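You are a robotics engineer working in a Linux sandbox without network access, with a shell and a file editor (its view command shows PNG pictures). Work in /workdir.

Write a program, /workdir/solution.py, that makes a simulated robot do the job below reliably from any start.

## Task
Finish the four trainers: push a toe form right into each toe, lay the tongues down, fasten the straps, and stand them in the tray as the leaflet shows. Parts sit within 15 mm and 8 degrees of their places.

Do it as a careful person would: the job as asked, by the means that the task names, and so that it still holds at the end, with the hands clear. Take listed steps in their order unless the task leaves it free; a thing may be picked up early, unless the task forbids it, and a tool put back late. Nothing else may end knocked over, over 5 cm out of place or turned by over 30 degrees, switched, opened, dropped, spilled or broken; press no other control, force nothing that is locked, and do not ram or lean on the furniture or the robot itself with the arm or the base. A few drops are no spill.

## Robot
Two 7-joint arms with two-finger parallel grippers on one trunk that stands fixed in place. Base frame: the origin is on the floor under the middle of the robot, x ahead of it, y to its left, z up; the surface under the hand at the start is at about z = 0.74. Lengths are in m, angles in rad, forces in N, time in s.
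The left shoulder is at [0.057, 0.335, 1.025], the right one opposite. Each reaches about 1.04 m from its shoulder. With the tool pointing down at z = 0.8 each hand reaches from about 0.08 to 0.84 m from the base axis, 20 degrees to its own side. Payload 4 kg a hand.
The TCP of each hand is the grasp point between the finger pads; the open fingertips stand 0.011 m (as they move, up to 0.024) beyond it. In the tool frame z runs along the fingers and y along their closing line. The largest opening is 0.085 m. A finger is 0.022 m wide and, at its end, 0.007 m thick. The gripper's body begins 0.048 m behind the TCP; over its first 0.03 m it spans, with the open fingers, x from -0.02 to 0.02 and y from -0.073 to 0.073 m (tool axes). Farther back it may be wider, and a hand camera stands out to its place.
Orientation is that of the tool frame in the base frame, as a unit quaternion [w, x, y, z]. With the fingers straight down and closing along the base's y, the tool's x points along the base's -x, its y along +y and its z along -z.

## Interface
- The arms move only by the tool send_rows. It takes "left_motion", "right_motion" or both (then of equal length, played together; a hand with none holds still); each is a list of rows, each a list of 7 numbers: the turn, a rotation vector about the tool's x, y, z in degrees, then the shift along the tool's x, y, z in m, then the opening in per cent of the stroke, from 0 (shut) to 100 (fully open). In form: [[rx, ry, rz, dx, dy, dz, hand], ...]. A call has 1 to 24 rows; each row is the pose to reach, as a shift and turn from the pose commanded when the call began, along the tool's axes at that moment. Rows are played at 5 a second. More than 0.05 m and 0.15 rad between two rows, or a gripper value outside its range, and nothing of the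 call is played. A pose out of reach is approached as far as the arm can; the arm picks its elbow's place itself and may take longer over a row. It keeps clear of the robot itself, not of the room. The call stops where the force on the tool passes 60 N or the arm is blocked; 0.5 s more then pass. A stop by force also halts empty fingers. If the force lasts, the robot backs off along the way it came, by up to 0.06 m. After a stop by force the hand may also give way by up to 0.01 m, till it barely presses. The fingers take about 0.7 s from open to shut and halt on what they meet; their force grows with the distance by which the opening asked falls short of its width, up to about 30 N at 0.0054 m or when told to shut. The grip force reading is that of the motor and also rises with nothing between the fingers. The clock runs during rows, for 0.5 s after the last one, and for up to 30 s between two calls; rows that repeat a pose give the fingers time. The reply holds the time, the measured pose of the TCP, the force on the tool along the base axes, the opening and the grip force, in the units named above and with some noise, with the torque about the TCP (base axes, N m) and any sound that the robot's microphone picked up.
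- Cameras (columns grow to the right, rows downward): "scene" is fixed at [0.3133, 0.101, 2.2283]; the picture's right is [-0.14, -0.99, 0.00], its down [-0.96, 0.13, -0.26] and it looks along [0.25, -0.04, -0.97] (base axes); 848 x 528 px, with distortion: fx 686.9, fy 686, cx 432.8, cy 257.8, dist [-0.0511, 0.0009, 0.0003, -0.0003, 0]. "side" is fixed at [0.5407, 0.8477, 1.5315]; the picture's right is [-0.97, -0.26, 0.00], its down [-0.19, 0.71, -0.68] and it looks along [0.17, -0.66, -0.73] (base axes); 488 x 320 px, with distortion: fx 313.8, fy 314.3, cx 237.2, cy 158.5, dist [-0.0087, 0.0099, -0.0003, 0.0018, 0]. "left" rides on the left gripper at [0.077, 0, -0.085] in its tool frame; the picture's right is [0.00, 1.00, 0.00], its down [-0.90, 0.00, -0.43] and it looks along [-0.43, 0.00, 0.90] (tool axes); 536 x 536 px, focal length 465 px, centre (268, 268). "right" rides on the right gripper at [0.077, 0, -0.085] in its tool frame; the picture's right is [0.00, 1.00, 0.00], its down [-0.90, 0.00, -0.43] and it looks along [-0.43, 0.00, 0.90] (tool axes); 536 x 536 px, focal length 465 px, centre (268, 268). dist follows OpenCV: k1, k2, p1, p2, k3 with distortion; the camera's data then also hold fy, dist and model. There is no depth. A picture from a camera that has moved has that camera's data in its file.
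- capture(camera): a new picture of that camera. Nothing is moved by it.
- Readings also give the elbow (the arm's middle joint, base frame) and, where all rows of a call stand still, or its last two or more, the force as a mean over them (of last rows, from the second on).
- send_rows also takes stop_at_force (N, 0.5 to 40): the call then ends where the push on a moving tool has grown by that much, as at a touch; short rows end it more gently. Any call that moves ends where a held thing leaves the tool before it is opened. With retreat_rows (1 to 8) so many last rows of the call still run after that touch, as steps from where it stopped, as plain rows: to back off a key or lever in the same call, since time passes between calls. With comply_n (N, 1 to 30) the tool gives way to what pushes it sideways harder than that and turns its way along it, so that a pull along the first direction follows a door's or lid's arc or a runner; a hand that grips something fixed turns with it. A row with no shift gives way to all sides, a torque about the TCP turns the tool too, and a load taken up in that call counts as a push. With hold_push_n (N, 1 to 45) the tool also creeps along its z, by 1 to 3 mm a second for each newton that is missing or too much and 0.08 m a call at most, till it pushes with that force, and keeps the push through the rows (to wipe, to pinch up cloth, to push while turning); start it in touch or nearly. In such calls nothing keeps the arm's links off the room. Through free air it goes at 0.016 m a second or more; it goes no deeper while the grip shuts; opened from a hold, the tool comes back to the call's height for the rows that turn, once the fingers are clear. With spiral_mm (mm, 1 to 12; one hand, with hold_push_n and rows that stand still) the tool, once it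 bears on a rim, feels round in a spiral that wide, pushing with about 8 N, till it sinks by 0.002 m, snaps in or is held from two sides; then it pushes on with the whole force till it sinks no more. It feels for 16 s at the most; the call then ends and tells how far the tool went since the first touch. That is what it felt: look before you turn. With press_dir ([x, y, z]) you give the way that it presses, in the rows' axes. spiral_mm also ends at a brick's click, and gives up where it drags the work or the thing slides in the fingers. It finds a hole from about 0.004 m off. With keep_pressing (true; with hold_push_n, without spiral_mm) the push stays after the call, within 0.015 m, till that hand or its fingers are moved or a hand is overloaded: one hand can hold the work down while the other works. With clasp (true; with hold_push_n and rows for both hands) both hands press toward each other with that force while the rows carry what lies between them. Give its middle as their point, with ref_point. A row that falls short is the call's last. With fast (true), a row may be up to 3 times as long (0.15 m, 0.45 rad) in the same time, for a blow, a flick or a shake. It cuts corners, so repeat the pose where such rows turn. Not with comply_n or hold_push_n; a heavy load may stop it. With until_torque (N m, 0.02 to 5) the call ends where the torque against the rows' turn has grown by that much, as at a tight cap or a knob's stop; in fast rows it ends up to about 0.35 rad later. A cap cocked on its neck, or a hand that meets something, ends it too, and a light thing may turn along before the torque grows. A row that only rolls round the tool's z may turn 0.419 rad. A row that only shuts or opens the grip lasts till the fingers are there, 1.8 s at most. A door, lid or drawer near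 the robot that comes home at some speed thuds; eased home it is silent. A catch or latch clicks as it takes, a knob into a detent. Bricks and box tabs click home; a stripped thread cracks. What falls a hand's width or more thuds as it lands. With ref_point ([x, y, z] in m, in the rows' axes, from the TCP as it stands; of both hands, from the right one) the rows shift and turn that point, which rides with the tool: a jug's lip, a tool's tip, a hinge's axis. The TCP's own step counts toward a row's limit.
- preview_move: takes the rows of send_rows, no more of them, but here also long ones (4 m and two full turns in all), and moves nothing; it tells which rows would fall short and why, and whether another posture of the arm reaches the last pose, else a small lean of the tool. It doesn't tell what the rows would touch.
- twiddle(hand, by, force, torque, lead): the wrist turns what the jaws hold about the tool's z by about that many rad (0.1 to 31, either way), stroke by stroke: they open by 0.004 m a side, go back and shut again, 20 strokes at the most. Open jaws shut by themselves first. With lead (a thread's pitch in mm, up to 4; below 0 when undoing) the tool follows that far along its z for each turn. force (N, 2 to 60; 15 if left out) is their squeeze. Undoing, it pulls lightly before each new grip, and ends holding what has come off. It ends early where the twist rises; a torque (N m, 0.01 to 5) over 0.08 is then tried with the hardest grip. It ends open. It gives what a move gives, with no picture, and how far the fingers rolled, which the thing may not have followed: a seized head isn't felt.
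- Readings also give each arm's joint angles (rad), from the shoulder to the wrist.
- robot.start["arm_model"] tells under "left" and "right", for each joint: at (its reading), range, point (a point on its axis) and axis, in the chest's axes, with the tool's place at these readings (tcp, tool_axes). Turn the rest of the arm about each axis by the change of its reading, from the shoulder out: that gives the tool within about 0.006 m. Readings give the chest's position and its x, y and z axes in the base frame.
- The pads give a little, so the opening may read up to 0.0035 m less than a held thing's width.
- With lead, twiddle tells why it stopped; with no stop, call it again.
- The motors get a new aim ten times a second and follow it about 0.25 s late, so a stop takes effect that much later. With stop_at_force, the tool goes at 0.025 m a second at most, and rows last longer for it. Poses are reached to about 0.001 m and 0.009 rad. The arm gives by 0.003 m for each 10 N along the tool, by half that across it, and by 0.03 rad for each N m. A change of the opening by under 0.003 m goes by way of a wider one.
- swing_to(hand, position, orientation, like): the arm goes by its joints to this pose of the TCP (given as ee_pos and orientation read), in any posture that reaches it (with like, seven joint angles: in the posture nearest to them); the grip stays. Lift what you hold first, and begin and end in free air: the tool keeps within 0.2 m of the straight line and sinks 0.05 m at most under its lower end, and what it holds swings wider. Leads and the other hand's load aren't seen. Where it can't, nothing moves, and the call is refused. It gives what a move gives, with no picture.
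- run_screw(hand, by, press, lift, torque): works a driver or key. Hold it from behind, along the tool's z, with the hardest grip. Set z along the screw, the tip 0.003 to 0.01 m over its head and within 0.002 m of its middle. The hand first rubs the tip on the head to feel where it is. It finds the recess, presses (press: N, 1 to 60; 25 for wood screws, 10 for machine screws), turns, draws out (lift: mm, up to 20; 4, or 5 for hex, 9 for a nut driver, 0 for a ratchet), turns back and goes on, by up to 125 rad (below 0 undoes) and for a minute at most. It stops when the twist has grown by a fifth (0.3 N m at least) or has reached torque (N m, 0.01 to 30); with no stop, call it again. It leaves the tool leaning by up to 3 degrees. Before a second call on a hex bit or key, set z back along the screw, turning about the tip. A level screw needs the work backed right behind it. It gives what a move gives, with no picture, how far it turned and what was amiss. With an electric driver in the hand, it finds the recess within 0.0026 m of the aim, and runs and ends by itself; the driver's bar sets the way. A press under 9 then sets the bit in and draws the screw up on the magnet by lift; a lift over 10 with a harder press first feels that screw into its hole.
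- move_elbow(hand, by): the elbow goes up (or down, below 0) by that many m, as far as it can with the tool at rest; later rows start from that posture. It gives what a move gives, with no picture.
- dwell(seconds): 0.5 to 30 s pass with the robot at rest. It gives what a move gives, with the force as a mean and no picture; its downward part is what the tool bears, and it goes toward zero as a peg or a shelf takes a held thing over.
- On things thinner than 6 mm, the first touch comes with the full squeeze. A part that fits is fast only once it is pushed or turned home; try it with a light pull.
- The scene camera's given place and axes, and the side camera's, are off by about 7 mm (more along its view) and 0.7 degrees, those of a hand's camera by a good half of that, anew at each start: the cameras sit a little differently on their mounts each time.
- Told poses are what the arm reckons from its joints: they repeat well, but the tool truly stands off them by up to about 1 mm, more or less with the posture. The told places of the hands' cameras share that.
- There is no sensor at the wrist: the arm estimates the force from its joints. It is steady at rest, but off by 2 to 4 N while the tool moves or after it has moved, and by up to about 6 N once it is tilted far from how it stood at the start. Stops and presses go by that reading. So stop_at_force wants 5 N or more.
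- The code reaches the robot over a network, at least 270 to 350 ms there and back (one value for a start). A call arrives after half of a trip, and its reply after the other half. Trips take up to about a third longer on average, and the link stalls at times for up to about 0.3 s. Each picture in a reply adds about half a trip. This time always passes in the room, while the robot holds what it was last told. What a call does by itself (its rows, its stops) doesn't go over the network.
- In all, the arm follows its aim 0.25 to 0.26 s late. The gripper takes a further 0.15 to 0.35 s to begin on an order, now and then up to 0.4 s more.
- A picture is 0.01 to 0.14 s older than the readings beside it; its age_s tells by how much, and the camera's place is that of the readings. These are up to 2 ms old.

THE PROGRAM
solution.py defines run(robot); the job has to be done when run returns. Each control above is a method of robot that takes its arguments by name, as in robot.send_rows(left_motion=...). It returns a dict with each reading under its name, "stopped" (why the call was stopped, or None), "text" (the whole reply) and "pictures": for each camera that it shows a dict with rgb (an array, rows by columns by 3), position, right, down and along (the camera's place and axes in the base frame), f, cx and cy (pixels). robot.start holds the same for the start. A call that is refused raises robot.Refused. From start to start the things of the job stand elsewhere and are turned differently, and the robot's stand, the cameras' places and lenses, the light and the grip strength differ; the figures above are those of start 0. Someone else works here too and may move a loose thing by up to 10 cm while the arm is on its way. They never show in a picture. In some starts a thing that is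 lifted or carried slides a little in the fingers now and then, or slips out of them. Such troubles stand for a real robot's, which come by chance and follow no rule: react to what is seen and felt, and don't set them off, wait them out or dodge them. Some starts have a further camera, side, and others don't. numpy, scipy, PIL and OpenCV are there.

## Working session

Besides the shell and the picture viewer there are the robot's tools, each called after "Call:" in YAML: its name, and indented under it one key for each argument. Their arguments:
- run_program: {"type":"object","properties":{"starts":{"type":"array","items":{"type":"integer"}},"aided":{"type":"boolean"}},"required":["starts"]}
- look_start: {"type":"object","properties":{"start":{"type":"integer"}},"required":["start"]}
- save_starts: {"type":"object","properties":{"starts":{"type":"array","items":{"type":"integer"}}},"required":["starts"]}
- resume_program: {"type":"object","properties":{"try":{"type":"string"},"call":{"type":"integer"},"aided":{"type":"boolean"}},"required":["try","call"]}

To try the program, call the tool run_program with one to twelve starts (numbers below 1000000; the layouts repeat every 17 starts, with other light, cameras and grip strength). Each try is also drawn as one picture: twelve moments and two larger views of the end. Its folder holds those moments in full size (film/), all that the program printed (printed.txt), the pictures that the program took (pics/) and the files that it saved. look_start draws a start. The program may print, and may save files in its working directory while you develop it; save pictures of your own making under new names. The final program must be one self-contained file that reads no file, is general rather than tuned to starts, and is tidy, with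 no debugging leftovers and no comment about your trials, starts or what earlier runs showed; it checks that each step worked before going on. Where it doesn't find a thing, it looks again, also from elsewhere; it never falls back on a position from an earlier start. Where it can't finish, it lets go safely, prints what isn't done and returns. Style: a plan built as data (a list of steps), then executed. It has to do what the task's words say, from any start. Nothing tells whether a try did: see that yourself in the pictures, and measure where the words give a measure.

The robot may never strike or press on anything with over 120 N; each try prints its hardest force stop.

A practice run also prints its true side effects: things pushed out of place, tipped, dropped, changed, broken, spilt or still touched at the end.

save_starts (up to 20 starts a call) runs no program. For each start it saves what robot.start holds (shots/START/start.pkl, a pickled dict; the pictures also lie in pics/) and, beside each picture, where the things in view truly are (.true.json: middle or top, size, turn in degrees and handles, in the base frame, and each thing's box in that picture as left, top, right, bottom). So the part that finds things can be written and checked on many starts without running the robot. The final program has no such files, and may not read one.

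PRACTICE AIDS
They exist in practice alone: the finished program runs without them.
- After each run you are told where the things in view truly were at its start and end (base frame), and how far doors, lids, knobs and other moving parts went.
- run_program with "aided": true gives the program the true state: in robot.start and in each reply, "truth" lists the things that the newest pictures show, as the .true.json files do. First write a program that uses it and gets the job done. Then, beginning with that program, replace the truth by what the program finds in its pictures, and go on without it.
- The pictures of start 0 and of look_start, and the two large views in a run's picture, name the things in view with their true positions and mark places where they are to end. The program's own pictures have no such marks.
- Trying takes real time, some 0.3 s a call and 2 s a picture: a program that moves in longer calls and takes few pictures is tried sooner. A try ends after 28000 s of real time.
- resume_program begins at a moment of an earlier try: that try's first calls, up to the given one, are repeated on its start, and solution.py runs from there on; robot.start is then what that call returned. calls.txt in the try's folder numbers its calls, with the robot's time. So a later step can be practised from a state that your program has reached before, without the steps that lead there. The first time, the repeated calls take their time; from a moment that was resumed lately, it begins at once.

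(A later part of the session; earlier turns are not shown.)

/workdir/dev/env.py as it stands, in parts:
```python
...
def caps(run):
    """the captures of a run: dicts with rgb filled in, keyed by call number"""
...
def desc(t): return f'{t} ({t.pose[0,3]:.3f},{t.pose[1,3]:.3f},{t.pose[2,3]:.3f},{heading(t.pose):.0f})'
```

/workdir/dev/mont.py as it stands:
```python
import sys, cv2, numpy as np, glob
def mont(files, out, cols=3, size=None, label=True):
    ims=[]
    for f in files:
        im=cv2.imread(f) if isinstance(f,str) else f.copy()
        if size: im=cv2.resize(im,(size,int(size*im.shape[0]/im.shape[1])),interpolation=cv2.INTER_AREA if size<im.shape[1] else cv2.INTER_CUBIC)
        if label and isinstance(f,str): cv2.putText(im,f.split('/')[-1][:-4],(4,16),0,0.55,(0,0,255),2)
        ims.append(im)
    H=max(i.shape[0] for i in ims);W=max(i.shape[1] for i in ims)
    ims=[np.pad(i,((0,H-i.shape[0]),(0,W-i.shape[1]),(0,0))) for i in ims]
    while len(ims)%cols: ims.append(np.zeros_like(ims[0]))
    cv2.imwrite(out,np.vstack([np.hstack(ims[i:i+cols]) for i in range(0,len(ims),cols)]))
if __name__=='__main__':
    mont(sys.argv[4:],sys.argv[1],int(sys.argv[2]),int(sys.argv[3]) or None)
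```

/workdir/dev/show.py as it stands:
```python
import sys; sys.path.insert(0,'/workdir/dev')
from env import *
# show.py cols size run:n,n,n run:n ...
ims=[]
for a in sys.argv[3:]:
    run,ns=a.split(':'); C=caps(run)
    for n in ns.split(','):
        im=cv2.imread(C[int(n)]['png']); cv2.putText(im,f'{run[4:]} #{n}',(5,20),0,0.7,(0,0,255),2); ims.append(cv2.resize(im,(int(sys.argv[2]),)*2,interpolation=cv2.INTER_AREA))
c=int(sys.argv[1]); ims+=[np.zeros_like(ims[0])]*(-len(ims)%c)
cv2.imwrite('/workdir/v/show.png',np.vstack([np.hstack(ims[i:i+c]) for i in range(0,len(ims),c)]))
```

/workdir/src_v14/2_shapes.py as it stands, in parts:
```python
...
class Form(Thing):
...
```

Call:
run_program:
  starts: [140,141,142,143,144,145,146,147]
  aided: true

```text
start 140: the program ran to its end; ended at 1202 s after 494 calls; force stops 0; side effects: none; picture: runs/048_start140/film.png
truly, at the start (base frame, m): pair tray middle [0.692, 0.079, 0.752], turned -89.0 degrees; blue left trainer middle [0.701, 0.37, 0.793], turned -88.0 degrees; toe form middle [0.997, 0.506, 0.76], turned -60.0 degrees; blue right trainer middle [0.686, 0.579, 0.793], turned -35.0 degrees; toe form middle [0.877, 0.318, 0.76], turned 177.0 degrees; green left trainer middle [0.719, -0.329, 0.793], turned -88.0 degrees; toe form middle [0.889, -0.221, 0.76], turned -4.0 degrees; green right trainer middle [0.692, -0.217, 0.793], turned -88.0 degrees; toe form middle [0.937, -0.387, 0.76], turned 119.0 degrees; green right strap end middle [0.693, -0.14, 0.88], turned to 68.8 degrees (shut 0.0, open 70.0); green right inner collar middle [0.657, -0.19, 0.812], turned to -0.0 degrees (shut 0.0, open 28.0); blue left strap end middle [0.707, 0.293, 0.88], turned to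 68.8 degrees (shut 0.0, open 70.0); green right strap middle [0.693, -0.157, 0.824], turned to 86.0 degrees (shut 0.0, open 88.0); green right outer collar middle [0.659, -0.247, 0.812], turned to -0.0 degrees (shut 0.0, open 28.0); green right tongue middle [0.716, -0.217, 0.845], turned to 60.0 degrees (shut 0.0, open 75.0); blue left inner collar middle [0.668, 0.341, 0.812], turned to -0.0 degrees (shut 0.0, open 28.0)
truly, at the end (base frame, m): pair tray middle [0.692, 0.079, 0.752], turned -89.0 degrees; blue left trainer middle [0.714, 0.371, 0.793], turned -88.0 degrees; toe form middle [0.732, 0.637, 0.783], turned -38.0 degrees; blue right trainer middle [0.701, 0.597, 0.793], turned -39.0 degrees; toe form middle [0.765, 0.372, 0.783], turned -87.0 degrees; green left trainer middle [0.731, -0.328, 0.793], turned -88.0 degrees; toe form middle [0.756, -0.214, 0.783], turned -90.0 degrees; green right trainer middle [0.705, -0.217, 0.793], turned -88.0 degrees; toe form middle [0.782, -0.328, 0.783], turned -87.0 degrees; blue left strap end middle [0.72, 0.293, 0.879], turned to 69.3 degrees (shut 0.0, open 70.0); blue left tongue middle [0.739, 0.372, 0.845], turned to 61.7 degrees (shut 0.0, open 75.0); blue left outer collar middle [0.678, 0.399, 0.812], turned to -0.0 degrees (shut 0.0, open 28.0); blue left inner collar middle [0.68, 0.342, 0.812], turned to -0.0 degrees (shut 0.0, open 28.0); blue left strap middle [0.719, 0.311, 0.824], turned to 86.6 degrees (shut 0.0, open 88.0); blue right outer collar middle [0.702, 0.552, 0.812], turned to -0.0 degrees (shut 0.0, open 28.0); blue right inner collar middle [0.657, 0.587, 0.812], turned to -0.0 degrees (shut 0.0, open 28.0)
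truly, parts that move: green right strap end turns from 0 (shut) to 70 (open) degrees: 68.8 at the start, 68.8 to 69.5 on the way, 69.5 at the end; green right inner collar turns from 0 (shut) to 28 (open) degrees: -0 at the start, -0 to 12.3 on the way, -0 at the end; blue left strap end turns from 0 (shut) to 70 (open) degrees: 68.8 at the start, 68.8 to 69.3 on the way, 69.3 at the end; green right strap turns from 0 (shut) to 88 (open) degrees: 86 at the start, 86 to 86.9 on the way, 86.9 at the end; green right outer collar turns from 0 (shut) to 28 (open) degrees: -0 at the start, -0 to 10.9 on the way, -0 at the end; green right tongue turns from 0 (shut) to 75 (open) degrees: 60 at the start, 60 to 62.7 on the way, 62.7 at the end; blue left inner collar turns from 0 (shut) to 28 (open) degrees: -0 at the start, -0 to 11.5 on the way, -0 at the end; blue left strap turns from 0 (shut) to 88 (open) degrees: 86 at the start, 86 to 86.6 on the way, 86.6 at the end
 cpu 114

start 141: the program ran to its end; ended at 1440 s after 615 calls; force stops 0; side effects: none; picture: runs/048_start141/film.png
truly, at the start (base frame, m): pair tray middle [0.714, 0.081, 0.752], turned -89.0 degrees; blue left trainer middle [0.696, 0.362, 0.793], turned -86.0 degrees; toe form middle [0.977, 0.515, 0.76], turned -78.0 degrees; blue right trainer middle [0.679, 0.487, 0.793], turned -91.0 degrees; toe form middle [0.892, 0.302, 0.76], turned -179.0 degrees; green left trainer middle [0.697, -0.377, 0.793], turned -111.0 degrees; toe form middle [0.879, -0.202, 0.76], turned -4.0 degrees; green right trainer middle [0.688, -0.221, 0.793], turned -96.0 degrees; toe form middle [0.914, -0.356, 0.76], turned 147.0 degrees; green right strap end middle [0.7,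 -0.144, 0.88], turned to 68.8 degrees (shut 0.0, open 70.0); green right inner collar middle [0.657, -0.189, 0.812], turned to -0.0 degrees (shut 0.0, open 28.0); green right outer collar middle [0.651, -0.246, 0.812], turned to -0.0 degrees (shut 0.0, open 28.0); green right tongue middle [0.712, -0.224, 0.845], turned to 60.0 degrees (shut 0.0, open 75.0); green right strap middle [0.698, -0.162, 0.824], turned to 86.0 degrees (shut 0.0, open 88.0); blue left strap end middle [0.704, 0.286, 0.88], turned to 68.8 degrees (shut 0.0, open 70.0); green left outer collar middle [0.675, -0.338, 0.812], turned to -0.0 degrees (shut 0.0, open 28.0)
truly, at the end (base frame, m): pair tray middle [0.715, 0.079, 0.752], turned -89.0 degrees; blue left trainer middle [0.707, 0.364, 0.793], turned -86.0 degrees; toe form middle [0.72, 0.472, 0.783], turned -85.0 degrees; blue right trainer middle [0.67, 0.468, 0.793], turned -85.0 degrees; toe form middle [0.758, 0.366, 0.783], turned -84.0 degrees; green left trainer middle [0.709, -0.381, 0.793], turned -112.0 degrees; toe form middle [0.756, -0.402, 0.783], turned -109.0 degrees; green right trainer middle [0.8, -0.193, 0.793], turned -97.0 degrees; toe form middle [0.851, -0.197, 0.783], turned -98.0 degrees; green left strap end middle [0.683, -0.456, 0.879], turned to 69.7 degrees (shut 0.0, open 70.0); green left tongue middle [0.732, -0.39, 0.845], turned to 61.5 degrees (shut 0.0, open 75.0); green left inner collar middle [0.667, -0.394, 0.812], turned to -0.0 degrees (shut 0.0, open 28.0); green left outer collar middle [0.688, -0.341, 0.812], turned to -0.0 degrees (shut 0.0, open 28.0); green left strap middle [0.69, -0.438, 0.824], turned to 87.1 degrees (shut 0.0, open 88.0); green right outer collar middle [0.762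, -0.217, 0.812], turned to -0.0 degrees (shut 0.0, open 28.0); green right tongue middle [0.825, -0.196, 0.845], turned to 62.5 degrees (shut 0.0, open 75.0)
truly, parts that move: green right strap end turns from 0 (shut) to 70 (open) degrees: 68.8 at the start, 68.8 to 70.1 on the way, 70.1 at the end; green right inner collar turns from 0 (shut) to 28 (open) degrees: -0 at the start, -0 to 13 on the way, -0 at the end; green right outer collar turns from 0 (shut) to 28 (open) degrees: -0 at the start, -0 to 10.7 on the way, -0 at the end; green right tongue turns from 0 (shut) to 75 (open) degrees: 60 at the start, 60 to 62.6 on the way, 62.5 at the end; green right strap turns from 0 (shut) to 88 (open) degrees: 86 at the start, 86 to 87.6 on the way, 87.6 at the end; blue left strap end turns from 0 (shut) to 70 (open) degrees: 68.8 at the start, 68.8 to 69.5 on the way, 69.5 at the end; green left outer collar turns from 0 (shut) to 28 (open) degrees: -0 at the start, -0 to 10.5 on the way, -0 at the end; blue left inner collar turns from 0 (shut) to 28 (open) degrees: -0 at the start, -0 to 11 on the way, -0 at the end
 cpu 126

start 142: the program ran to its end; ended at 1480 s after 598 calls; force stops 0; side effects: none; picture: runs/048_start142/film.png
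truly, at the start (base frame, m): pair tray middle [0.711, 0.089, 0.752], turned -91.0 degrees; blue left trainer middle [0.698, 0.365, 0.793], turned -90.0 degrees; toe form middle [0.905, 0.494, 0.76], turned 179.0 degrees; blue right trainer middle [0.71, 0.528, 0.793], turned -77.0 degrees; toe form middle [0.893, 0.297, 0.76], turned 179.0 degrees; green left trainer middle [0.685, -0.331, 0.793], turned -94.0 degrees; toe form middle [0.902, -0.191, 0.76], turned -101.0 degrees; green right trainer middle [0.679, -0.201, 0.793], turned -95.0 degrees; toe form middle [0.969, -0.318, 0.76], turned -8.0 degrees; green right strap end middle [0.689, -0.124, 0.88], turned to 68.8 degrees (shut 0.0, open 70.0); green right inner collar middle [0.646, -0.17, 0.812], turned to -0.0 degrees (shut 0.0, open 28.0); green right outer collar middle [0.642, -0.227, 0.812], turned to -0.0 degrees (shut 0.0, open 28.0); green right strap middle [0.687, -0.142, 0.824], turned to 86.0 degrees (shut 0.0, open 88.0); green right tongue middle [0.702, -0.204, 0.845], turned to 60.0 degrees (shut 0.0, open 75.0); blue left strap end middle [0.702, 0.288, 0.88], turned to 68.8 degrees (shut 0.0, open 70.0); green left outer collar middle [0.652, -0.3, 0.812], turned to -0.0 degrees (shut 0.0, open 28.0)
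truly, at the end (base frame, m): pair tray middle [0.711, 0.089, 0.752], turned -91.0 degrees; blue left trainer middle [0.718, 0.366, 0.793], turned -90.0 degrees; toe form middle [0.769, 0.364, 0.783], turned -88.0 degrees; blue right trainer middle [0.759, 0.514, 0.793], turned -89.0 degrees; toe form middle [0.809, 0.517, 0.783], turned -92.0 degrees; green left trainer middle [0.681, -0.328, 0.793], turned -95.0 degrees; toe form middle [0.731, -0.332, 0.783], turned -93.0 degrees; green right trainer middle [0.694, -0.203, 0.793], turned -95.0 degrees; toe form middle [0.745, -0.207, 0.783], turned -97.0 degrees; blue left strap end middle [0.721, 0.288, 0.879], turned to 69.2 degrees (shut 0.0, open 70.0); blue left tongue middle [0.744, 0.366, 0.845], turned to 62.5 degrees (shut 0.0, open 75.0); blue left inner collar middle [0.684, 0.338, 0.812], turned to -0.0 degrees (shut 0.0, open 28.0); blue left outer collar middle [0.684, 0.395, 0.812], turned to -0.0 degrees (shut 0.0, open 28.0); blue left strap middle [0.721, 0.306, 0.824], turned to 86.5 degrees (shut 0.0, open 88.0); blue right outer collar middle [0.725, 0.484, 0.812], turned to -0.0 degrees (shut 0.0, open 28.0); blue right tongue middle [0.784, 0.514, 0.845], turned to 62.6 degrees (shut 0.0, open 75.0)
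truly, parts that move: green right strap end turns from 0 (shut) to 70 (open) degrees: 68.8 at the start, 68.8 to 69.1 on the way, 69.1 at the end; green right inner collar turns from 0 (shut) to 28 (open) degrees: -0 at the start, -0 to 11.1 on the way, -0 at the end; green right outer collar turns from 0 (shut) to 28 (open) degrees: -0 at the start, -0 to 11.8 on the way, -0 at the end; green right strap turns from 0 (shut) to 88 (open) degrees: 86 at the start, 86 to 86.4 on the way, 86.4 at the end; green right tongue turns from 0 (shut) to 75 (open) degrees: 60 at the start, 60 to 63.8 on the way, 63.8 at the end; blue left strap end turns from 0 (shut) to 70 (open) degrees: 68.8 at the start, 68.8 to 69.2 on the way, 69.2 at the end; green left outer collar turns from 0 (shut) to 28 (open) degrees: -0 at the start, -0 to 11.2 on the way, -0 at the end; blue left inner collar turns from 0 (shut) to 28 (open) degrees: -0 at the start, -0 to 12.1 on the way, -0 at the end
 cpu 127

start 143: the program ran to its end; ended at 1422 s after 567 calls; force stops 0; side effects: none; picture: runs/048_start143/film.png
truly, at the start (base frame, m): pair tray middle [0.702, 0.077, 0.752], turned 92.0 degrees; blue left trainer middle [0.713, 0.369, 0.793], turned -86.0 degrees; toe form middle [1.005, 0.399, 0.76], turned -76.0 degrees; blue right trainer middle [0.698, 0.489, 0.793], turned -90.0 degrees; toe form middle [0.883, 0.368, 0.76], turned -179.0 degrees; green left trainer middle [0.673, -0.352, 0.793], turned -89.0 degrees; toe form middle [0.957, -0.19, 0.76], turned -85.0 degrees; green right trainer middle [0.706, -0.227, 0.793], turned -89.0 degrees; toe form middle [0.894, -0.353, 0.76], turned 23.0 degrees; green right strap end middle [0.708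, -0.15, 0.88], turned to 68.8 degrees (shut 0.0, open 70.0); green right inner collar middle [0.67, -0.2, 0.812], turned to -0.0 degrees (shut 0.0, open 28.0); green right strap middle [0.707, -0.167, 0.824], turned to 86.0 degrees (shut 0.0, open 88.0); green right outer collar middle [0.672, -0.257, 0.812], turned to -0.0 degrees (shut 0.0, open 28.0); green right tongue middle [0.73, -0.227, 0.845], turned to 60.0 degrees (shut 0.0, open 75.0); green left outer collar middle [0.638, -0.323, 0.812], turned to -0.0 degrees (shut 0.0, open 28.0); blue left strap end middle [0.722, 0.292, 0.88], turned to 68.8 degrees (shut 0.0, open 70.0)
truly, at the end (base frame, m): pair tray middle [0.702, 0.077, 0.752], turned 92.0 degrees; blue left trainer middle [0.728, 0.369, 0.793], turned -85.0 degrees; toe form middle [0.779, 0.372, 0.783], turned -84.0 degrees; blue right trainer middle [0.773, 0.491, 0.793], turned -92.0 degrees; toe form middle [0.824, 0.491, 0.783], turned -93.0 degrees; green left trainer middle [0.687, -0.368, 0.793], turned -90.0 degrees; toe form middle [0.738, -0.369, 0.783], turned -90.0 degrees; green right trainer middle [0.731, -0.227, 0.793], turned -88.0 degrees; toe form middle [0.782, -0.222, 0.783], turned -91.0 degrees; blue left strap end middle [0.737, 0.291, 0.879], turned to 69.6 degrees (shut 0.0, open 70.0); blue left tongue middle [0.753, 0.372, 0.845], turned to 61.3 degrees (shut 0.0, open 75.0); blue left outer collar middle [0.691, 0.396, 0.812], turned to -0.0 degrees (shut 0.0, open 28.0); blue left inner collar middle [0.696, 0.339, 0.812], turned to -0.0 degrees (shut 0.0, open 28.0); blue left strap middle [0.736, 0.31, 0.824], turned to 87.0 degrees (shut 0.0, open 88.0); blue right outer collar middle [0.738, 0.463, 0.812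], turned to -0.0 degrees (shut 0.0, open 28.0); blue right tongue middle [0.797, 0.49, 0.845], turned to 61.1 degrees (shut 0.0, open 75.0)
truly, parts that move: green right strap end turns from 0 (shut) to 70 (open) degrees: 68.8 at the start, 68.8 to 69.4 on the way, 69.4 at the end; green right inner collar turns from 0 (shut) to 28 (open) degrees: -0 at the start, -0 to 11.8 on the way, -0 at the end; green right strap turns from 0 (shut) to 88 (open) degrees: 86 at the start, 86 to 86.7 on the way, 86.7 at the end; green right outer collar turns from 0 (shut) to 28 (open) degrees: -0 at the start, -0 to 10.5 on the way, -0 at the end; green right tongue turns from 0 (shut) to 75 (open) degrees: 60 at the start, 60 to 61.9 on the way, 61.8 at the end; green left outer collar turns from 0 (shut) to 28 (open) degrees: -0 at the start, -0 to 10.7 on the way, -0 at the end; blue left strap end turns from 0 (shut) to 70 (open) degrees: 68.8 at the start, 68.8 to 69.6 on the way, 69.6 at the end; blue left inner collar turns from 0 (shut) to 28 (open) degrees: -0 at the start, -0 to 9.9 on the way, -0 at the end
 cpu 145

start 144: the program ran to its end; ended at 813 s after 341 calls; force stops 0; side effects: none; picture: runs/048_start144/film.png
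truly, at the start (base frame, m): pair tray middle [0.717, 0.08, 0.752], turned -92.0 degrees; blue left trainer middle [0.679, 0.372, 0.793], turned -91.0 degrees; toe form middle [0.894, 0.493, 0.76], turned 103.0 degrees; blue right trainer middle [0.672, 0.544, 0.793], turned -49.0 degrees; toe form middle [0.949, 0.351, 0.76], turned 174.0 degrees; green left trainer middle [0.7, -0.359, 0.793], turned -67.0 degrees; toe form middle [0.9, -0.123, 0.76], turned -2.0 degrees; green right trainer middle [0.676, -0.2, 0.793], turned -92.0 degrees; toe form middle [0.965, -0.365, 0.76], turned -101.0 degrees; green right strap end middle [0.681, -0.123, 0.88], turned to 68.8 degrees (shut 0.0, open 70.0); green right inner collar middle [0.642, -0.171, 0.812], turned to -0.0 degrees (shut 0.0, open 28.0); green right outer collar middle [0.64, -0.228, 0.812], turned to -0.0 degrees (shut 0.0, open 28.0); green right strap middle [0.68, -0.141, 0.824], turned to 86.0 degrees (shut 0.0, open 88.0); green right tongue middle [0.699, -0.201, 0.845], turned to 60.0 degrees (shut 0.0, open 75.0); blue right strap end middle [0.624, 0.605, 0.88], turned to 68.8 degrees (shut 0.0, open 70.0); green left outer collar middle [0.656, -0.346, 0.812], turned to -0.0 degrees (shut 0.0, open 28.0)
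truly, at the end (base frame, m): pair tray middle [0.717, 0.08, 0.752], turned -92.0 degrees; blue left trainer middle [0.671, 0.374, 0.793], turned -92.0 degrees; toe form middle [0.726, 0.592, 0.783], turned -51.0 degrees; blue right trainer middle [0.688, 0.557, 0.793], turned -49.0 degrees; toe form middle [0.722, 0.37, 0.783], turned -88.0 degrees; green left trainer middle [0.714, -0.353, 0.793], turned -67.0 degrees; toe form middle [0.742, -0.201, 0.783], turned -94.0 degrees; green right trainer middle [0.69, -0.201, 0.793], turned -92.0 degrees; toe form middle [0.761, -0.334, 0.783], turned -66.0 degrees; green right strap end middle [0.697, -0.122, 0.879], turned to 69.5 degrees (shut 0.0, open 70.0); green right tongue middle [0.716, -0.203, 0.845], turned to 63.3 degrees (shut 0.0, open 75.0); green right outer collar middle [0.655, -0.229, 0.812], turned to -0.0 degrees (shut 0.0, open 28.0); green right inner collar middle [0.657, -0.172, 0.812], turned to -0.0 degrees (shut 0.0, open 28.0); green right strap middle [0.695, -0.141, 0.824], turned to 86.9 degrees (shut 0.0, open 88.0); green left outer collar middle [0.67, -0.34, 0.812], turned to -0.0 degrees (shut 0.0, open 28.0); green left tongue middle [0.737, -0.342, 0.845], turned to 63.1 degrees (shut 0.0, open 75.0)
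truly, parts that move: green right strap end turns from 0 (shut) to 70 (open) degrees: 68.8 at the start, 68.8 to 69.5 on the way, 69.5 at the end; green right inner collar turns from 0 (shut) to 28 (open) degrees: -0 at the start, -0 to 11.6 on the way, -0 at the end; green right outer collar turns from 0 (shut) to 28 (open) degrees: -0 at the start, -0 to 11.9 on the way, -0 at the end; green right strap turns from 0 (shut) to 88 (open) degrees: 86 at the start, 86 to 86.9 on the way, 86.9 at the end; green right tongue turns from 0 (shut) to 75 (open) degrees: 60 at the start, 60 to 63.4 on the way, 63.3 at the end; blue right strap end turns from 0 (shut) to 70 (open) degrees: 68.8 at the start, 68.8 to 69.4 on the way, 69.4 at the end; green left outer collar turns from 0 (shut) to 28 (open) degrees: -0 at the start, -0 to 10.5 on the way, -0 at the end; blue right strap turns from 0 (shut) to 88 (open) degrees: 86 at the start, 86 to 86.7 on the way, 86.7 at the end
; cpu 65

start 145: the program ran to its end; ended at 1460 s after 601 calls; force stops 0; side effects: none; picture: runs/048_start145/film.png
truly, at the start (base frame, m): pair tray middle [0.641, 0.069, 0.752], turned -90.0 degrees; blue left trainer middle [0.656, 0.365, 0.793], turned -93.0 degrees; toe form middle [0.895, 0.553, 0.76], turned 80.0 degrees; blue right trainer middle [0.644, 0.607, 0.793], turned -24.0 degrees; toe form middle [0.843, 0.325, 0.76], turned 177.0 degrees; green left trainer middle [0.654, -0.352, 0.793], turned -103.0 degrees; toe form middle [0.848, -0.147, 0.76], turned 4.0 degrees; green right trainer middle [0.65, -0.212, 0.793], turned -86.0 degrees; toe form middle [0.84, -0.377, 0.76], turned -3.0 degrees; blue left strap end middle [0.655, 0.288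, 0.88], turned to 68.8 degrees (shut 0.0, open 70.0); green right strap end middle [0.648, -0.135, 0.88], turned to 68.8 degrees (shut 0.0, open 70.0); blue left inner collar middle [0.62, 0.339, 0.812], turned to -0.0 degrees (shut 0.0, open 28.0); blue left strap middle [0.656, 0.305, 0.824], turned to 86.0 degrees (shut 0.0, open 88.0); green right inner collar middle [0.613, -0.187, 0.812], turned to -0.0 degrees (shut 0.0, open 28.0); blue left tongue middle [0.68, 0.364, 0.845], turned to 60.0 degrees (shut 0.0, open 75.0); blue left outer collar middle [0.623, 0.396, 0.812], turned to -0.0 degrees (shut 0.0, open 28.0)
truly, at the end (base frame, m): pair tray middle [0.641, 0.069, 0.752], turned -90.0 degrees; blue left trainer middle [0.67, 0.394, 0.793], turned -90.0 degrees; toe form middle [0.699, 0.729, 0.783], turned -28.0 degrees; blue right trainer middle [0.678, 0.683, 0.793], turned -26.0 degrees; toe form middle [0.721, 0.392, 0.783], turned -89.0 degrees; green left trainer middle [0.67, -0.356, 0.793], turned -104.0 degrees; toe form middle [0.773, -0.209, 0.783], turned -95.0 degrees; green right trainer middle [0.722, -0.21, 0.793], turned -91.0 degrees; toe form middle [0.719, -0.369, 0.783], turned -103.0 degrees; green right strap end middle [0.727, -0.13, 0.878], turned to 69.9 degrees (shut 0.0, open 70.0); green right tongue middle [0.748, -0.211, 0.845], turned to 63.2 degrees (shut 0.0, open 75.0); green right inner collar middle [0.688, -0.181, 0.812], turned to -0.0 degrees (shut 0.0, open 28.0); green right outer collar middle [0.687, -0.238, 0.812], turned to -0.0 degrees (shut 0.0, open 28.0); green right strap middle [0.726, -0.15, 0.824], turned to 87.4 degrees (shut 0.0, open 88.0); green left outer collar middle [0.643, -0.319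, 0.812], turned to -0.0 degrees (shut 0.0, open 28.0); green left tongue middle [0.697, -0.361, 0.845], turned to 65.7 degrees (shut 0.0, open 75.0)
truly, parts that move: blue left strap end turns from 0 (shut) to 70 (open) degrees: 68.8 at the start, 68.8 to 69.3 on the way, 69.3 at the end; green right strap end turns from 0 (shut) to 70 (open) degrees: 68.8 at the start, 68.8 to 69.9 on the way, 69.9 at the end; blue left inner collar turns from 0 (shut) to 28 (open) degrees: -0 at the start, -0 to 11.7 on the way, -0 at the end; blue left strap turns from 0 (shut) to 88 (open) degrees: 86 at the start, 86 to 86.6 on the way, 86.6 at the end; green right inner collar turns from 0 (shut) to 28 (open) degrees: -0 at the start, -0 to 12.1 on the way, -0 at the end; blue left tongue turns from 0 (shut) to 75 (open) degrees: 60 at the start, 60 to 64.5 on the way, 64.5 at the end; blue left outer collar turns from 0 (shut) to 28 (open) degrees: -0 at the start, -0 to 10.1 on the way, -0 at the end; green left strap end turns from 0 (shut) to 70 (open) degrees: 68.8 at the start, 68.8 to 69.2 on the way, 69.2 at the end
 cpu 120

start 146: the program ran to its end; ended at 1303 s after 549 calls; force stops 0; side effects: none; picture: runs/048_start146/film.png
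truly, at the start (base frame, m): pair tray middle [0.713, 0.081, 0.752], turned -89.0 degrees; blue left trainer middle [0.696, 0.371, 0.793], turned -92.0 degrees; toe form middle [0.93, 0.508, 0.76], turned 112.0 degrees; blue right trainer middle [0.694, 0.565, 0.793], turned -4.0 degrees; toe form middle [0.895, 0.356, 0.76], turned -178.0 degrees; green left trainer middle [0.697, -0.374, 0.793], turned -80.0 degrees; toe form middle [0.893, -0.19, 0.76], turned 3.0 degrees; green right trainer middle [0.701, -0.232, 0.793], turned -93.0 degrees; toe form middle [0.952, -0.3, 0.76], turned 88.0 degrees; green right strap end middle [0.708, -0.155, 0.88], turned to 68.8 degrees (shut 0.0, open 70.0); green right inner collar middle [0.667, -0.203, 0.812], turned to -0.0 degrees (shut 0.0, open 28.0); green right strap middle [0.706, -0.173, 0.824], turned to 86.0 degrees (shut 0.0, open 88.0); green right outer collar middle [0.665, -0.26, 0.812], turned to -0.0 degrees (shut 0.0, open 28.0); green right tongue middle [0.725, -0.234, 0.845], turned to 60.0 degrees (shut 0.0, open 75.0); blue right strap end middle [0.618, 0.573, 0.88], turned to 68.8 degrees (shut 0.0, open 70.0); green left outer collar middle [0.658, -0.352, 0.812], turned to -0.0 degrees (shut 0.0, open 28.0)
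truly, at the end (base frame, m): pair tray middle [0.713, 0.081, 0.752], turned -89.0 degrees; blue left trainer middle [0.692, 0.369, 0.793], turned -94.0 degrees; toe form middle [0.777, 0.421, 0.791], turned -42.0 degrees; blue right trainer middle [0.692, 0.566, 0.793], turned -45.0 degrees; toe form middle [0.726, 0.606, 0.783], turned -46.0 degrees; green left trainer middle [0.71, -0.371, 0.793], turned -79.0 degrees; toe form middle [0.757, -0.229, 0.783], turned -93.0 degrees; green right trainer middle [0.707, -0.23, 0.793], turned -90.0 degrees; toe form middle [0.76, -0.363, 0.783], turned -78.0 degrees; green left strap end middle [0.728, -0.447, 0.879], turned to 69.1 degrees (shut 0.0, open 70.0); blue left strap end middle [0.689, 0.292, 0.879], turned to 68.9 degrees (shut 0.0, open 70.0); green left tongue middle [0.734, -0.366, 0.845], turned to 61.0 degrees (shut 0.0, open 75.0); blue left inner collar middle [0.656, 0.344, 0.812], turned to -0.0 degrees (shut 0.0, open 28.0); green left strap middle [0.724, -0.429, 0.824], turned to 86.4 degrees (shut 0.0, open 88.0); blue left outer collar middle [0.66, 0.401, 0.812], turned to -0.0 degrees (shut 0.0, open 28.0); green right tongue middle [0.731, -0.231, 0.845], turned to 61.2 degrees (shut 0.0, open 75.0)
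truly, parts that move: green right strap end turns from 0 (shut) to 70 (open) degrees: 68.8 at the start, 68.8 to 69.6 on the way, 69.6 at the end; green right inner collar turns from 0 (shut) to 28 (open) degrees: -0 at the start, -0 to 13 on the way, -0 at the end; green right strap turns from 0 (shut) to 88 (open) degrees: 86 at the start, 86 to 87 on the way, 87 at the end; green right outer collar turns from 0 (shut) to 28 (open) degrees: -0 at the start, -0 to 12.2 on the way, -0 at the end; green right tongue turns from 0 (shut) to 75 (open) degrees: 60 at the start, 60 to 61.2 on the way, 61.2 at the end; blue right strap end turns from 0 (shut) to 70 (open) degrees: 68.8 at the start, 68.8 to 70.1 on the way, 70.1 at the end; green left outer collar turns from 0 (shut) to 28 (open) degrees: -0 at the start, -0 to 10.5 on the way, -0 at the end; blue right strap turns from 0 (shut) to 88 (open) degrees: 86 at the start, 86 to 87.6 on the way, 87.6 at the end
 cpu 151

start 147: the program ran to its end; ended at 1207 s after 494 calls; force stops 0; side effects: none; picture: runs/048_start147/film.png
truly, at the start (base frame, m): pair tray middle [0.648, 0.071, 0.752], turned -90.0 degrees; blue left trainer middle [0.65, 0.363, 0.793], turned -88.0 degrees; toe form middle [0.874, 0.5, 0.76], turned 179.0 degrees; blue right trainer middle [0.638, 0.499, 0.793], turned -97.0 degrees; toe form middle [0.837, 0.295, 0.76], turned -168.0 degrees; green left trainer middle [0.636, -0.365, 0.793], turned -97.0 degrees; toe form middle [0.847, -0.214, 0.76], turned 13.0 degrees; green right trainer middle [0.646, -0.235, 0.793], turned -95.0 degrees; toe form middle [0.895, -0.39, 0.76], turned 179.0 degrees; green right strap end middle [0.655, -0.158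, 0.88], turned to 68.8 degrees (shut 0.0, open 70.0); green right inner collar middle [0.613, -0.205, 0.812], turned to -0.0 degrees (shut 0.0, open 28.0); green right outer collar middle [0.609, -0.262, 0.812], turned to -0.0 degrees (shut 0.0, open 28.0); green right tongue middle [0.669, -0.238, 0.845], turned to 60.0 degrees (shut 0.0, open 75.0); green right strap middle [0.653, -0.176, 0.824], turned to 86.0 degrees (shut 0.0, open 88.0); blue left strap end middle [0.656, 0.286, 0.88], turned to 68.8 degrees (shut 0.0, open 70.0); green left outer collar middle [0.605, -0.332, 0.812], turned to -0.0 degrees (shut 0.0, open 28.0)
truly, at the end (base frame, m): pair tray middle [0.648, 0.071, 0.752], turned -90.0 degrees; blue left trainer middle [0.66, 0.363, 0.793], turned -87.0 degrees; toe form middle [0.712, 0.363, 0.783], turned -86.0 degrees; blue right trainer middle [0.66, 0.495, 0.793], turned -97.0 degrees; toe form middle [0.712, 0.49, 0.783], turned -98.0 degrees; green left trainer middle [0.648, -0.367, 0.793], turned -96.0 degrees; toe form middle [0.699, -0.373, 0.783], turned -94.0 degrees; green right trainer middle [0.656, -0.236, 0.793], turned -94.0 degrees; toe form middle [0.707, -0.239, 0.783], turned -95.0 degrees; blue left strap end middle [0.667, 0.285, 0.879], turned to 69.7 degrees (shut 0.0, open 70.0); blue left tongue middle [0.687, 0.365, 0.845], turned to 64.9 degrees (shut 0.0, open 75.0); blue left outer collar middle [0.624, 0.391, 0.812], turned to -0.0 degrees (shut 0.0, open 28.0); blue left inner collar middle [0.627, 0.334, 0.812], turned to -0.0 degrees (shut 0.0, open 28.0); blue left strap middle [0.665, 0.304, 0.824], turned to 87.1 degrees (shut 0.0, open 88.0); blue right outer collar middle [0.622, 0.47, 0.812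], turned to -0.0 degrees (shut 0.0, open 28.0); blue right tongue middle [0.685, 0.491, 0.845], turned to 61.9 degrees (shut 0.0, open 75.0)
truly, parts that move: green right strap end turns from 0 (shut) to 70 (open) degrees: 68.8 at the start, 68.8 to 69.4 on the way, 69.4 at the end; green right inner collar turns from 0 (shut) to 28 (open) degrees: -0 at the start, -0 to 11.2 on the way, -0 at the end; green right outer collar turns from 0 (shut) to 28 (open) degrees: -0 at the start, -0 to 11.3 on the way, -0 at the end; green right tongue turns from 0 (shut) to 75 (open) degrees: 60 at the start, 60 to 64.5 on the way, 64.4 at the end; green right strap turns from 0 (shut) to 88 (open) degrees: 86 at the start, 86 to 86.7 on the way, 86.7 at the end; blue left strap end turns from 0 (shut) to 70 (open) degrees: 68.8 at the start, 68.8 to 69.7 on the way, 69.7 at the end; green left outer collar turns from 0 (shut) to 28 (open) degrees: -0 at the start, -0 to 11 on the way, -0 at the end; blue left inner collar turns from 0 (shut) to 28 (open) degrees: -0 at the start, -0 to 12.2 on the way, -0 at the end
 cpu 111
```

```bash
cd /workdir && grep -c INJECTED runs/048_*/printed.txt | tr '\n' ' '; echo; python3 dev/s.py 048 | sed -E 's/\([-0-9]+,[-0-9]+,[-0-9]+ t[0-9]+ y[-0-9]+\)s[-0-9]+\/[-0-9.]*//g; s/ +/ /g' | awk '/^==/{printf "\n%s",$0; next}{printf "%s",$0}' | sed 's/\[released on purpose\]/DROP/g' | cut -c1-1100; echo; grep -h INJECTED runs/048_start146/printed.txt
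```

```text
runs/048_start140/printed.txt:3 runs/048_start141/printed.txt:3 runs/048_start142/printed.txt:3 runs/048_start143/printed.txt:3 runs/048_start144/printed.txt:0 runs/048_start145/printed.txt:3 runs/048_start146/printed.txt:3 runs/048_start147/printed.txt:3 

== 140  #27 I:br D ~  INJ786,222,774,19 ?f  #46 I:br D ~ P ~  INJ721,501,751,169 ?f  #84 I:br D ~ D ~ P ~  INJ78,21,774,17,877,318,76,0 ?f  #143 I:br D ~ P ~ LEFT#180 H U  #211 I:gl N D t D P U U  #311 I:gr N D P ~ U U  #391 I:bl N [form moved]  #402 I:bl N N D t P U U  END 494 calls 1201.6 s; cpu 114
== 141  #27 I:br P ~  INJ942,5,76,0,892,302,76,0 ?f  #46 I:br P thud#56 ~  INJ645,491,81,105 ?f (-34,3,70 t105 y103)srolled/0 X D ~ ~  #82 I:br D ~ P thud#115 ~  INJ775,194,765,0,892,302,76,0 ?f  #124 I:br D P LEFT#162 U S S  #206 I:gr ?f N D ~ t ~ P LEFT#248 ~ [right hand was stopped on its way] ~ ?f  #256 I:gr N D P ~ H t H U  #343 I:bl N...x3 D D P LEFT#433 ~ [left hand was stopped on its way] ?f  #441 I:bl D P LEFT#478 U U  #508 I:gl (51,1,43 t1 y-1) Mgr D ~ D ~ P LEFT#589 H U  END 615 calls 1439.9 s; cpu 126
== 142 Mbr  #40 I:br N N D LEFT#80 ~ [left hand was stopped on its way] ?f  #88 I:br N N D D ~  INJ735,133,771,6 ?f  #152 I:br D ~ P ~  INJ917,429,76,0,785,235,77,9 ?f  #189 I:br D P LEFT#226 H H U U  #276 I:gl P U U S S U  #359 I:gr N N D t P ~  INJ731,-332,783,1,756,-067,765,0 ?f  #426 I:gr D P U H U  #501 I:bl N D D P LEFT#570 U U  END 598 calls 1479.6 s; cpu 127
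== 143  #27 I:gl P ~  INJ815,-285,751,169,894,-353,76,0 ?f Mgl t  #59 I:gl D ~ t D ~ P LEFT#121 U U  #151 I:br D P ~  INJ698,131,765,0 ?f  #187 I:br D P ~  INJ629,417,758,129 ?f  #224 I:br N D D P U U  #322 I:gr N D D P LEFT#391 H U U  #431 I:bl Mbl t Mbr D ~ Mbl D ~ P U U  END 567 calls 1420.8 s; cpu 145
== 144  #28 I:br D D P LEFT#83 U U  #113 I:gl P ~ U U  #162 I:bl N P LEFT#196 U S S U  #250 I:gr N N D P U U  END 341 calls 812.8 s; cpu 65
== 145  #27 I:br D P ~  INJ689,486,751,169 ?f  #66 I:br D ~ t D ~ P ~  INJ755,285,77,25,854,331,76,0 ?f  #128 I:br ?f...x3 Mbl [lost sight of form]  #157 I:br D ~ P H H U U  #248 I:gl N...x3 P ~  INJ ?f  #309 I:gl N t N D D P LEFT#396 U U  #426 I:bl N P LEFT#460 U U  #490 I:gr N N D P H H U U  END 601 calls 1459.0 s; cpu 120
== 146 Mbr  #41 I:br D D P ~  INJ747,21,77,10,895,356,76,0 ?f  #95 I:br D ~  INJ781,161,77,10 ?f  #114 I:br D P ~  INJ778,422,792,40 ?f  #151 I:br ?f N N D LEFT#236 ~ [left hand was stopped on its way] ~ ?f  #244 I:br D P ~ LEFT#281 H U U  #320 I:gl D D P ~ U U  #408 I:gr N N D ~ LEFT#446 ~ [right hand was stopped on its way] ?f  #454 I:gr P ~ LEFT#474 U U  #504 I:bl (52,4,43 t1 y-1) ?f [no toe form is left on table] ND  END 549 calls 1302.4 s; cpu 151
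== 147  #27 I:gl N D D P ~ LEFT#89  INJ702,022,765,0 ?f  #98 I:gl D P ~ U U  #168 I:br D t P ~ H U U  #243 I:gr N N P ~ U U  #320 I:bl N P ~  INJ876,463,751,169,712,49,783,1 ?f  #353 I:bl D ~ D ~ P ~  INJ824,34,751,169,712,49,783,1 ?f  #409 I:bl D ~ D ~ ~ P LEFT#467 U U  END 494 calls 1206.4 s; cpu 111

INJECTED 7 22 [([0.747, 0.21, 0.77], 10), ([0.895, 0.356, 0.76], 0)]
INJECTED 6 9 [([0.781, 0.161, 0.77], 10)]
INJECTED 15 24 [([0.778, 0.422, 0.792], 40)]
```

```bash
cd /workdir && ls runs/048_start146/cap_* | sed 's/.*cap_//; s/.pkl//' | awk '$1>140&&$1<200||$1>500' | tr '\n' ' '; cd dev; cat > t146.py <<'E'
from env import *
C=caps('048_start146')
for n,d in C.items():
    if 143<n<185 or n>500: print(n,d['tag'][:60],[desc(Form(v['pose'])) for k,v in d['things'] if k=='Form' and v['pose'][1,3]>0.3])
E
python3 t146.py | cut -c1-170; python3 show.py 3 536 048_start146:504,506,508
```

```text
149 151 153 155 157 160 162 165 167 169 171 173 175 178 180 183 186 188 191 193 196 199 501 504 506 508 510 513 515 518 520 522 524 526 528 531 533 536 539 541 544 546 549 149 search<look_at<inspect<carry_out<_run ['form (0.896,0.357,0.740,-88)']
151 look_at<inspect<carry_out<_run ['form (0.896,0.357,0.740,-88)']
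153 look_at<stray_at<recover_form<handiest_form<put_form_in<fill ['form (0.896,0.357,0.740,-88)']
155 look_at<clear_space<recover_form<handiest_form<put_form_in<f ['form (0.896,0.357,0.740,-88)']
157 look_at<stray_at<recover_form<handiest_form<put_form_in<fill ['form (0.896,0.357,0.740,-88)']
160 look_at<stray_at<recover_form<handiest_form<put_form_in<fill ['form (0.896,0.357,0.740,-88)']
162 look_at<stray_at<recover_form<handiest_form<put_form_in<fill ['form (0.896,0.357,0.740,-88)']
165 search<recover_form<handiest_form<put_form_in<fill<carry_out ['form (0.896,0.357,0.740,-88)']
167 search<recover_form<handiest_form<put_form_in<fill<carry_out ['form (0.896,0.357,0.740,-88)']
169 search<recover_form<handiest_form<put_form_in<fill<carry_out ['form (0.896,0.357,0.740,-88)']
171 search<recover_form<handiest_form<put_form_in<fill<carry_out ['form (0.896,0.357,0.740,-88)']
173 search<recover_form<handiest_form<put_form_in<fill<carry_out ['form (0.896,0.357,0.740,-88)']
175 search<recover_form<handiest_form<put_form_in<fill<carry_out ['form (0.896,0.357,0.740,-88)']
178 search<recover_form<handiest_form<put_form_in<fill<carry_out ['form (0.896,0.357,0.740,-88)']
180 search<recover_form<handiest_form<put_form_in<fill<carry_out ['form (0.896,0.357,0.740,-88)']
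183 search<recover_form<handiest_form<put_form_in<fill<carry_out ['form (0.896,0.357,0.740,-88)']
501 look_at<inspect<carry_out<_run []
504 look_at<inspect<carry_out<_run []
506 look_at<stray_at<recover_form<handiest_form<put_form_in<fill []
508 look_at<clear_space<recover_form<handiest_form<put_form_in<f []
510 look_at<stray_at<recover_form<handiest_form<put_form_in<fill []
513 look_at<stray_at<recover_form<handiest_form<put_form_in<fill []
515 look_at<stray_at<recover_form<handiest_form<put_form_in<fill []
518 search<recover_form<handiest_form<put_form_in<fill<carry_out []
520 search<recover_form<handiest_form<put_form_in<fill<carry_out []
522 search<recover_form<handiest_form<put_form_in<fill<carry_out []
524 search<recover_form<handiest_form<put_form_in<fill<carry_out []
526 search<recover_form<handiest_form<put_form_in<fill<carry_out []
528 search<recover_form<handiest_form<put_form_in<fill<carry_out []
531 search<recover_form<handiest_form<put_form_in<fill<carry_out []
533 search<recover_form<handiest_form<put_form_in<fill<carry_out []
536 search<recover_form<handiest_form<put_form_in<fill<carry_out []
539 search<recover_form<handiest_form<put_form_in<fill<carry_out []
541 search<recover_form<handiest_form<put_form_in<fill<carry_out []
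544 search<recover_form<handiest_form<put_form_in<fill<carry_out []
546 search<recover_form<handiest_form<put_form_in<fill<carry_out []
549 search<recover_form<handiest_form<put_form_in<fill<carry_out []
```

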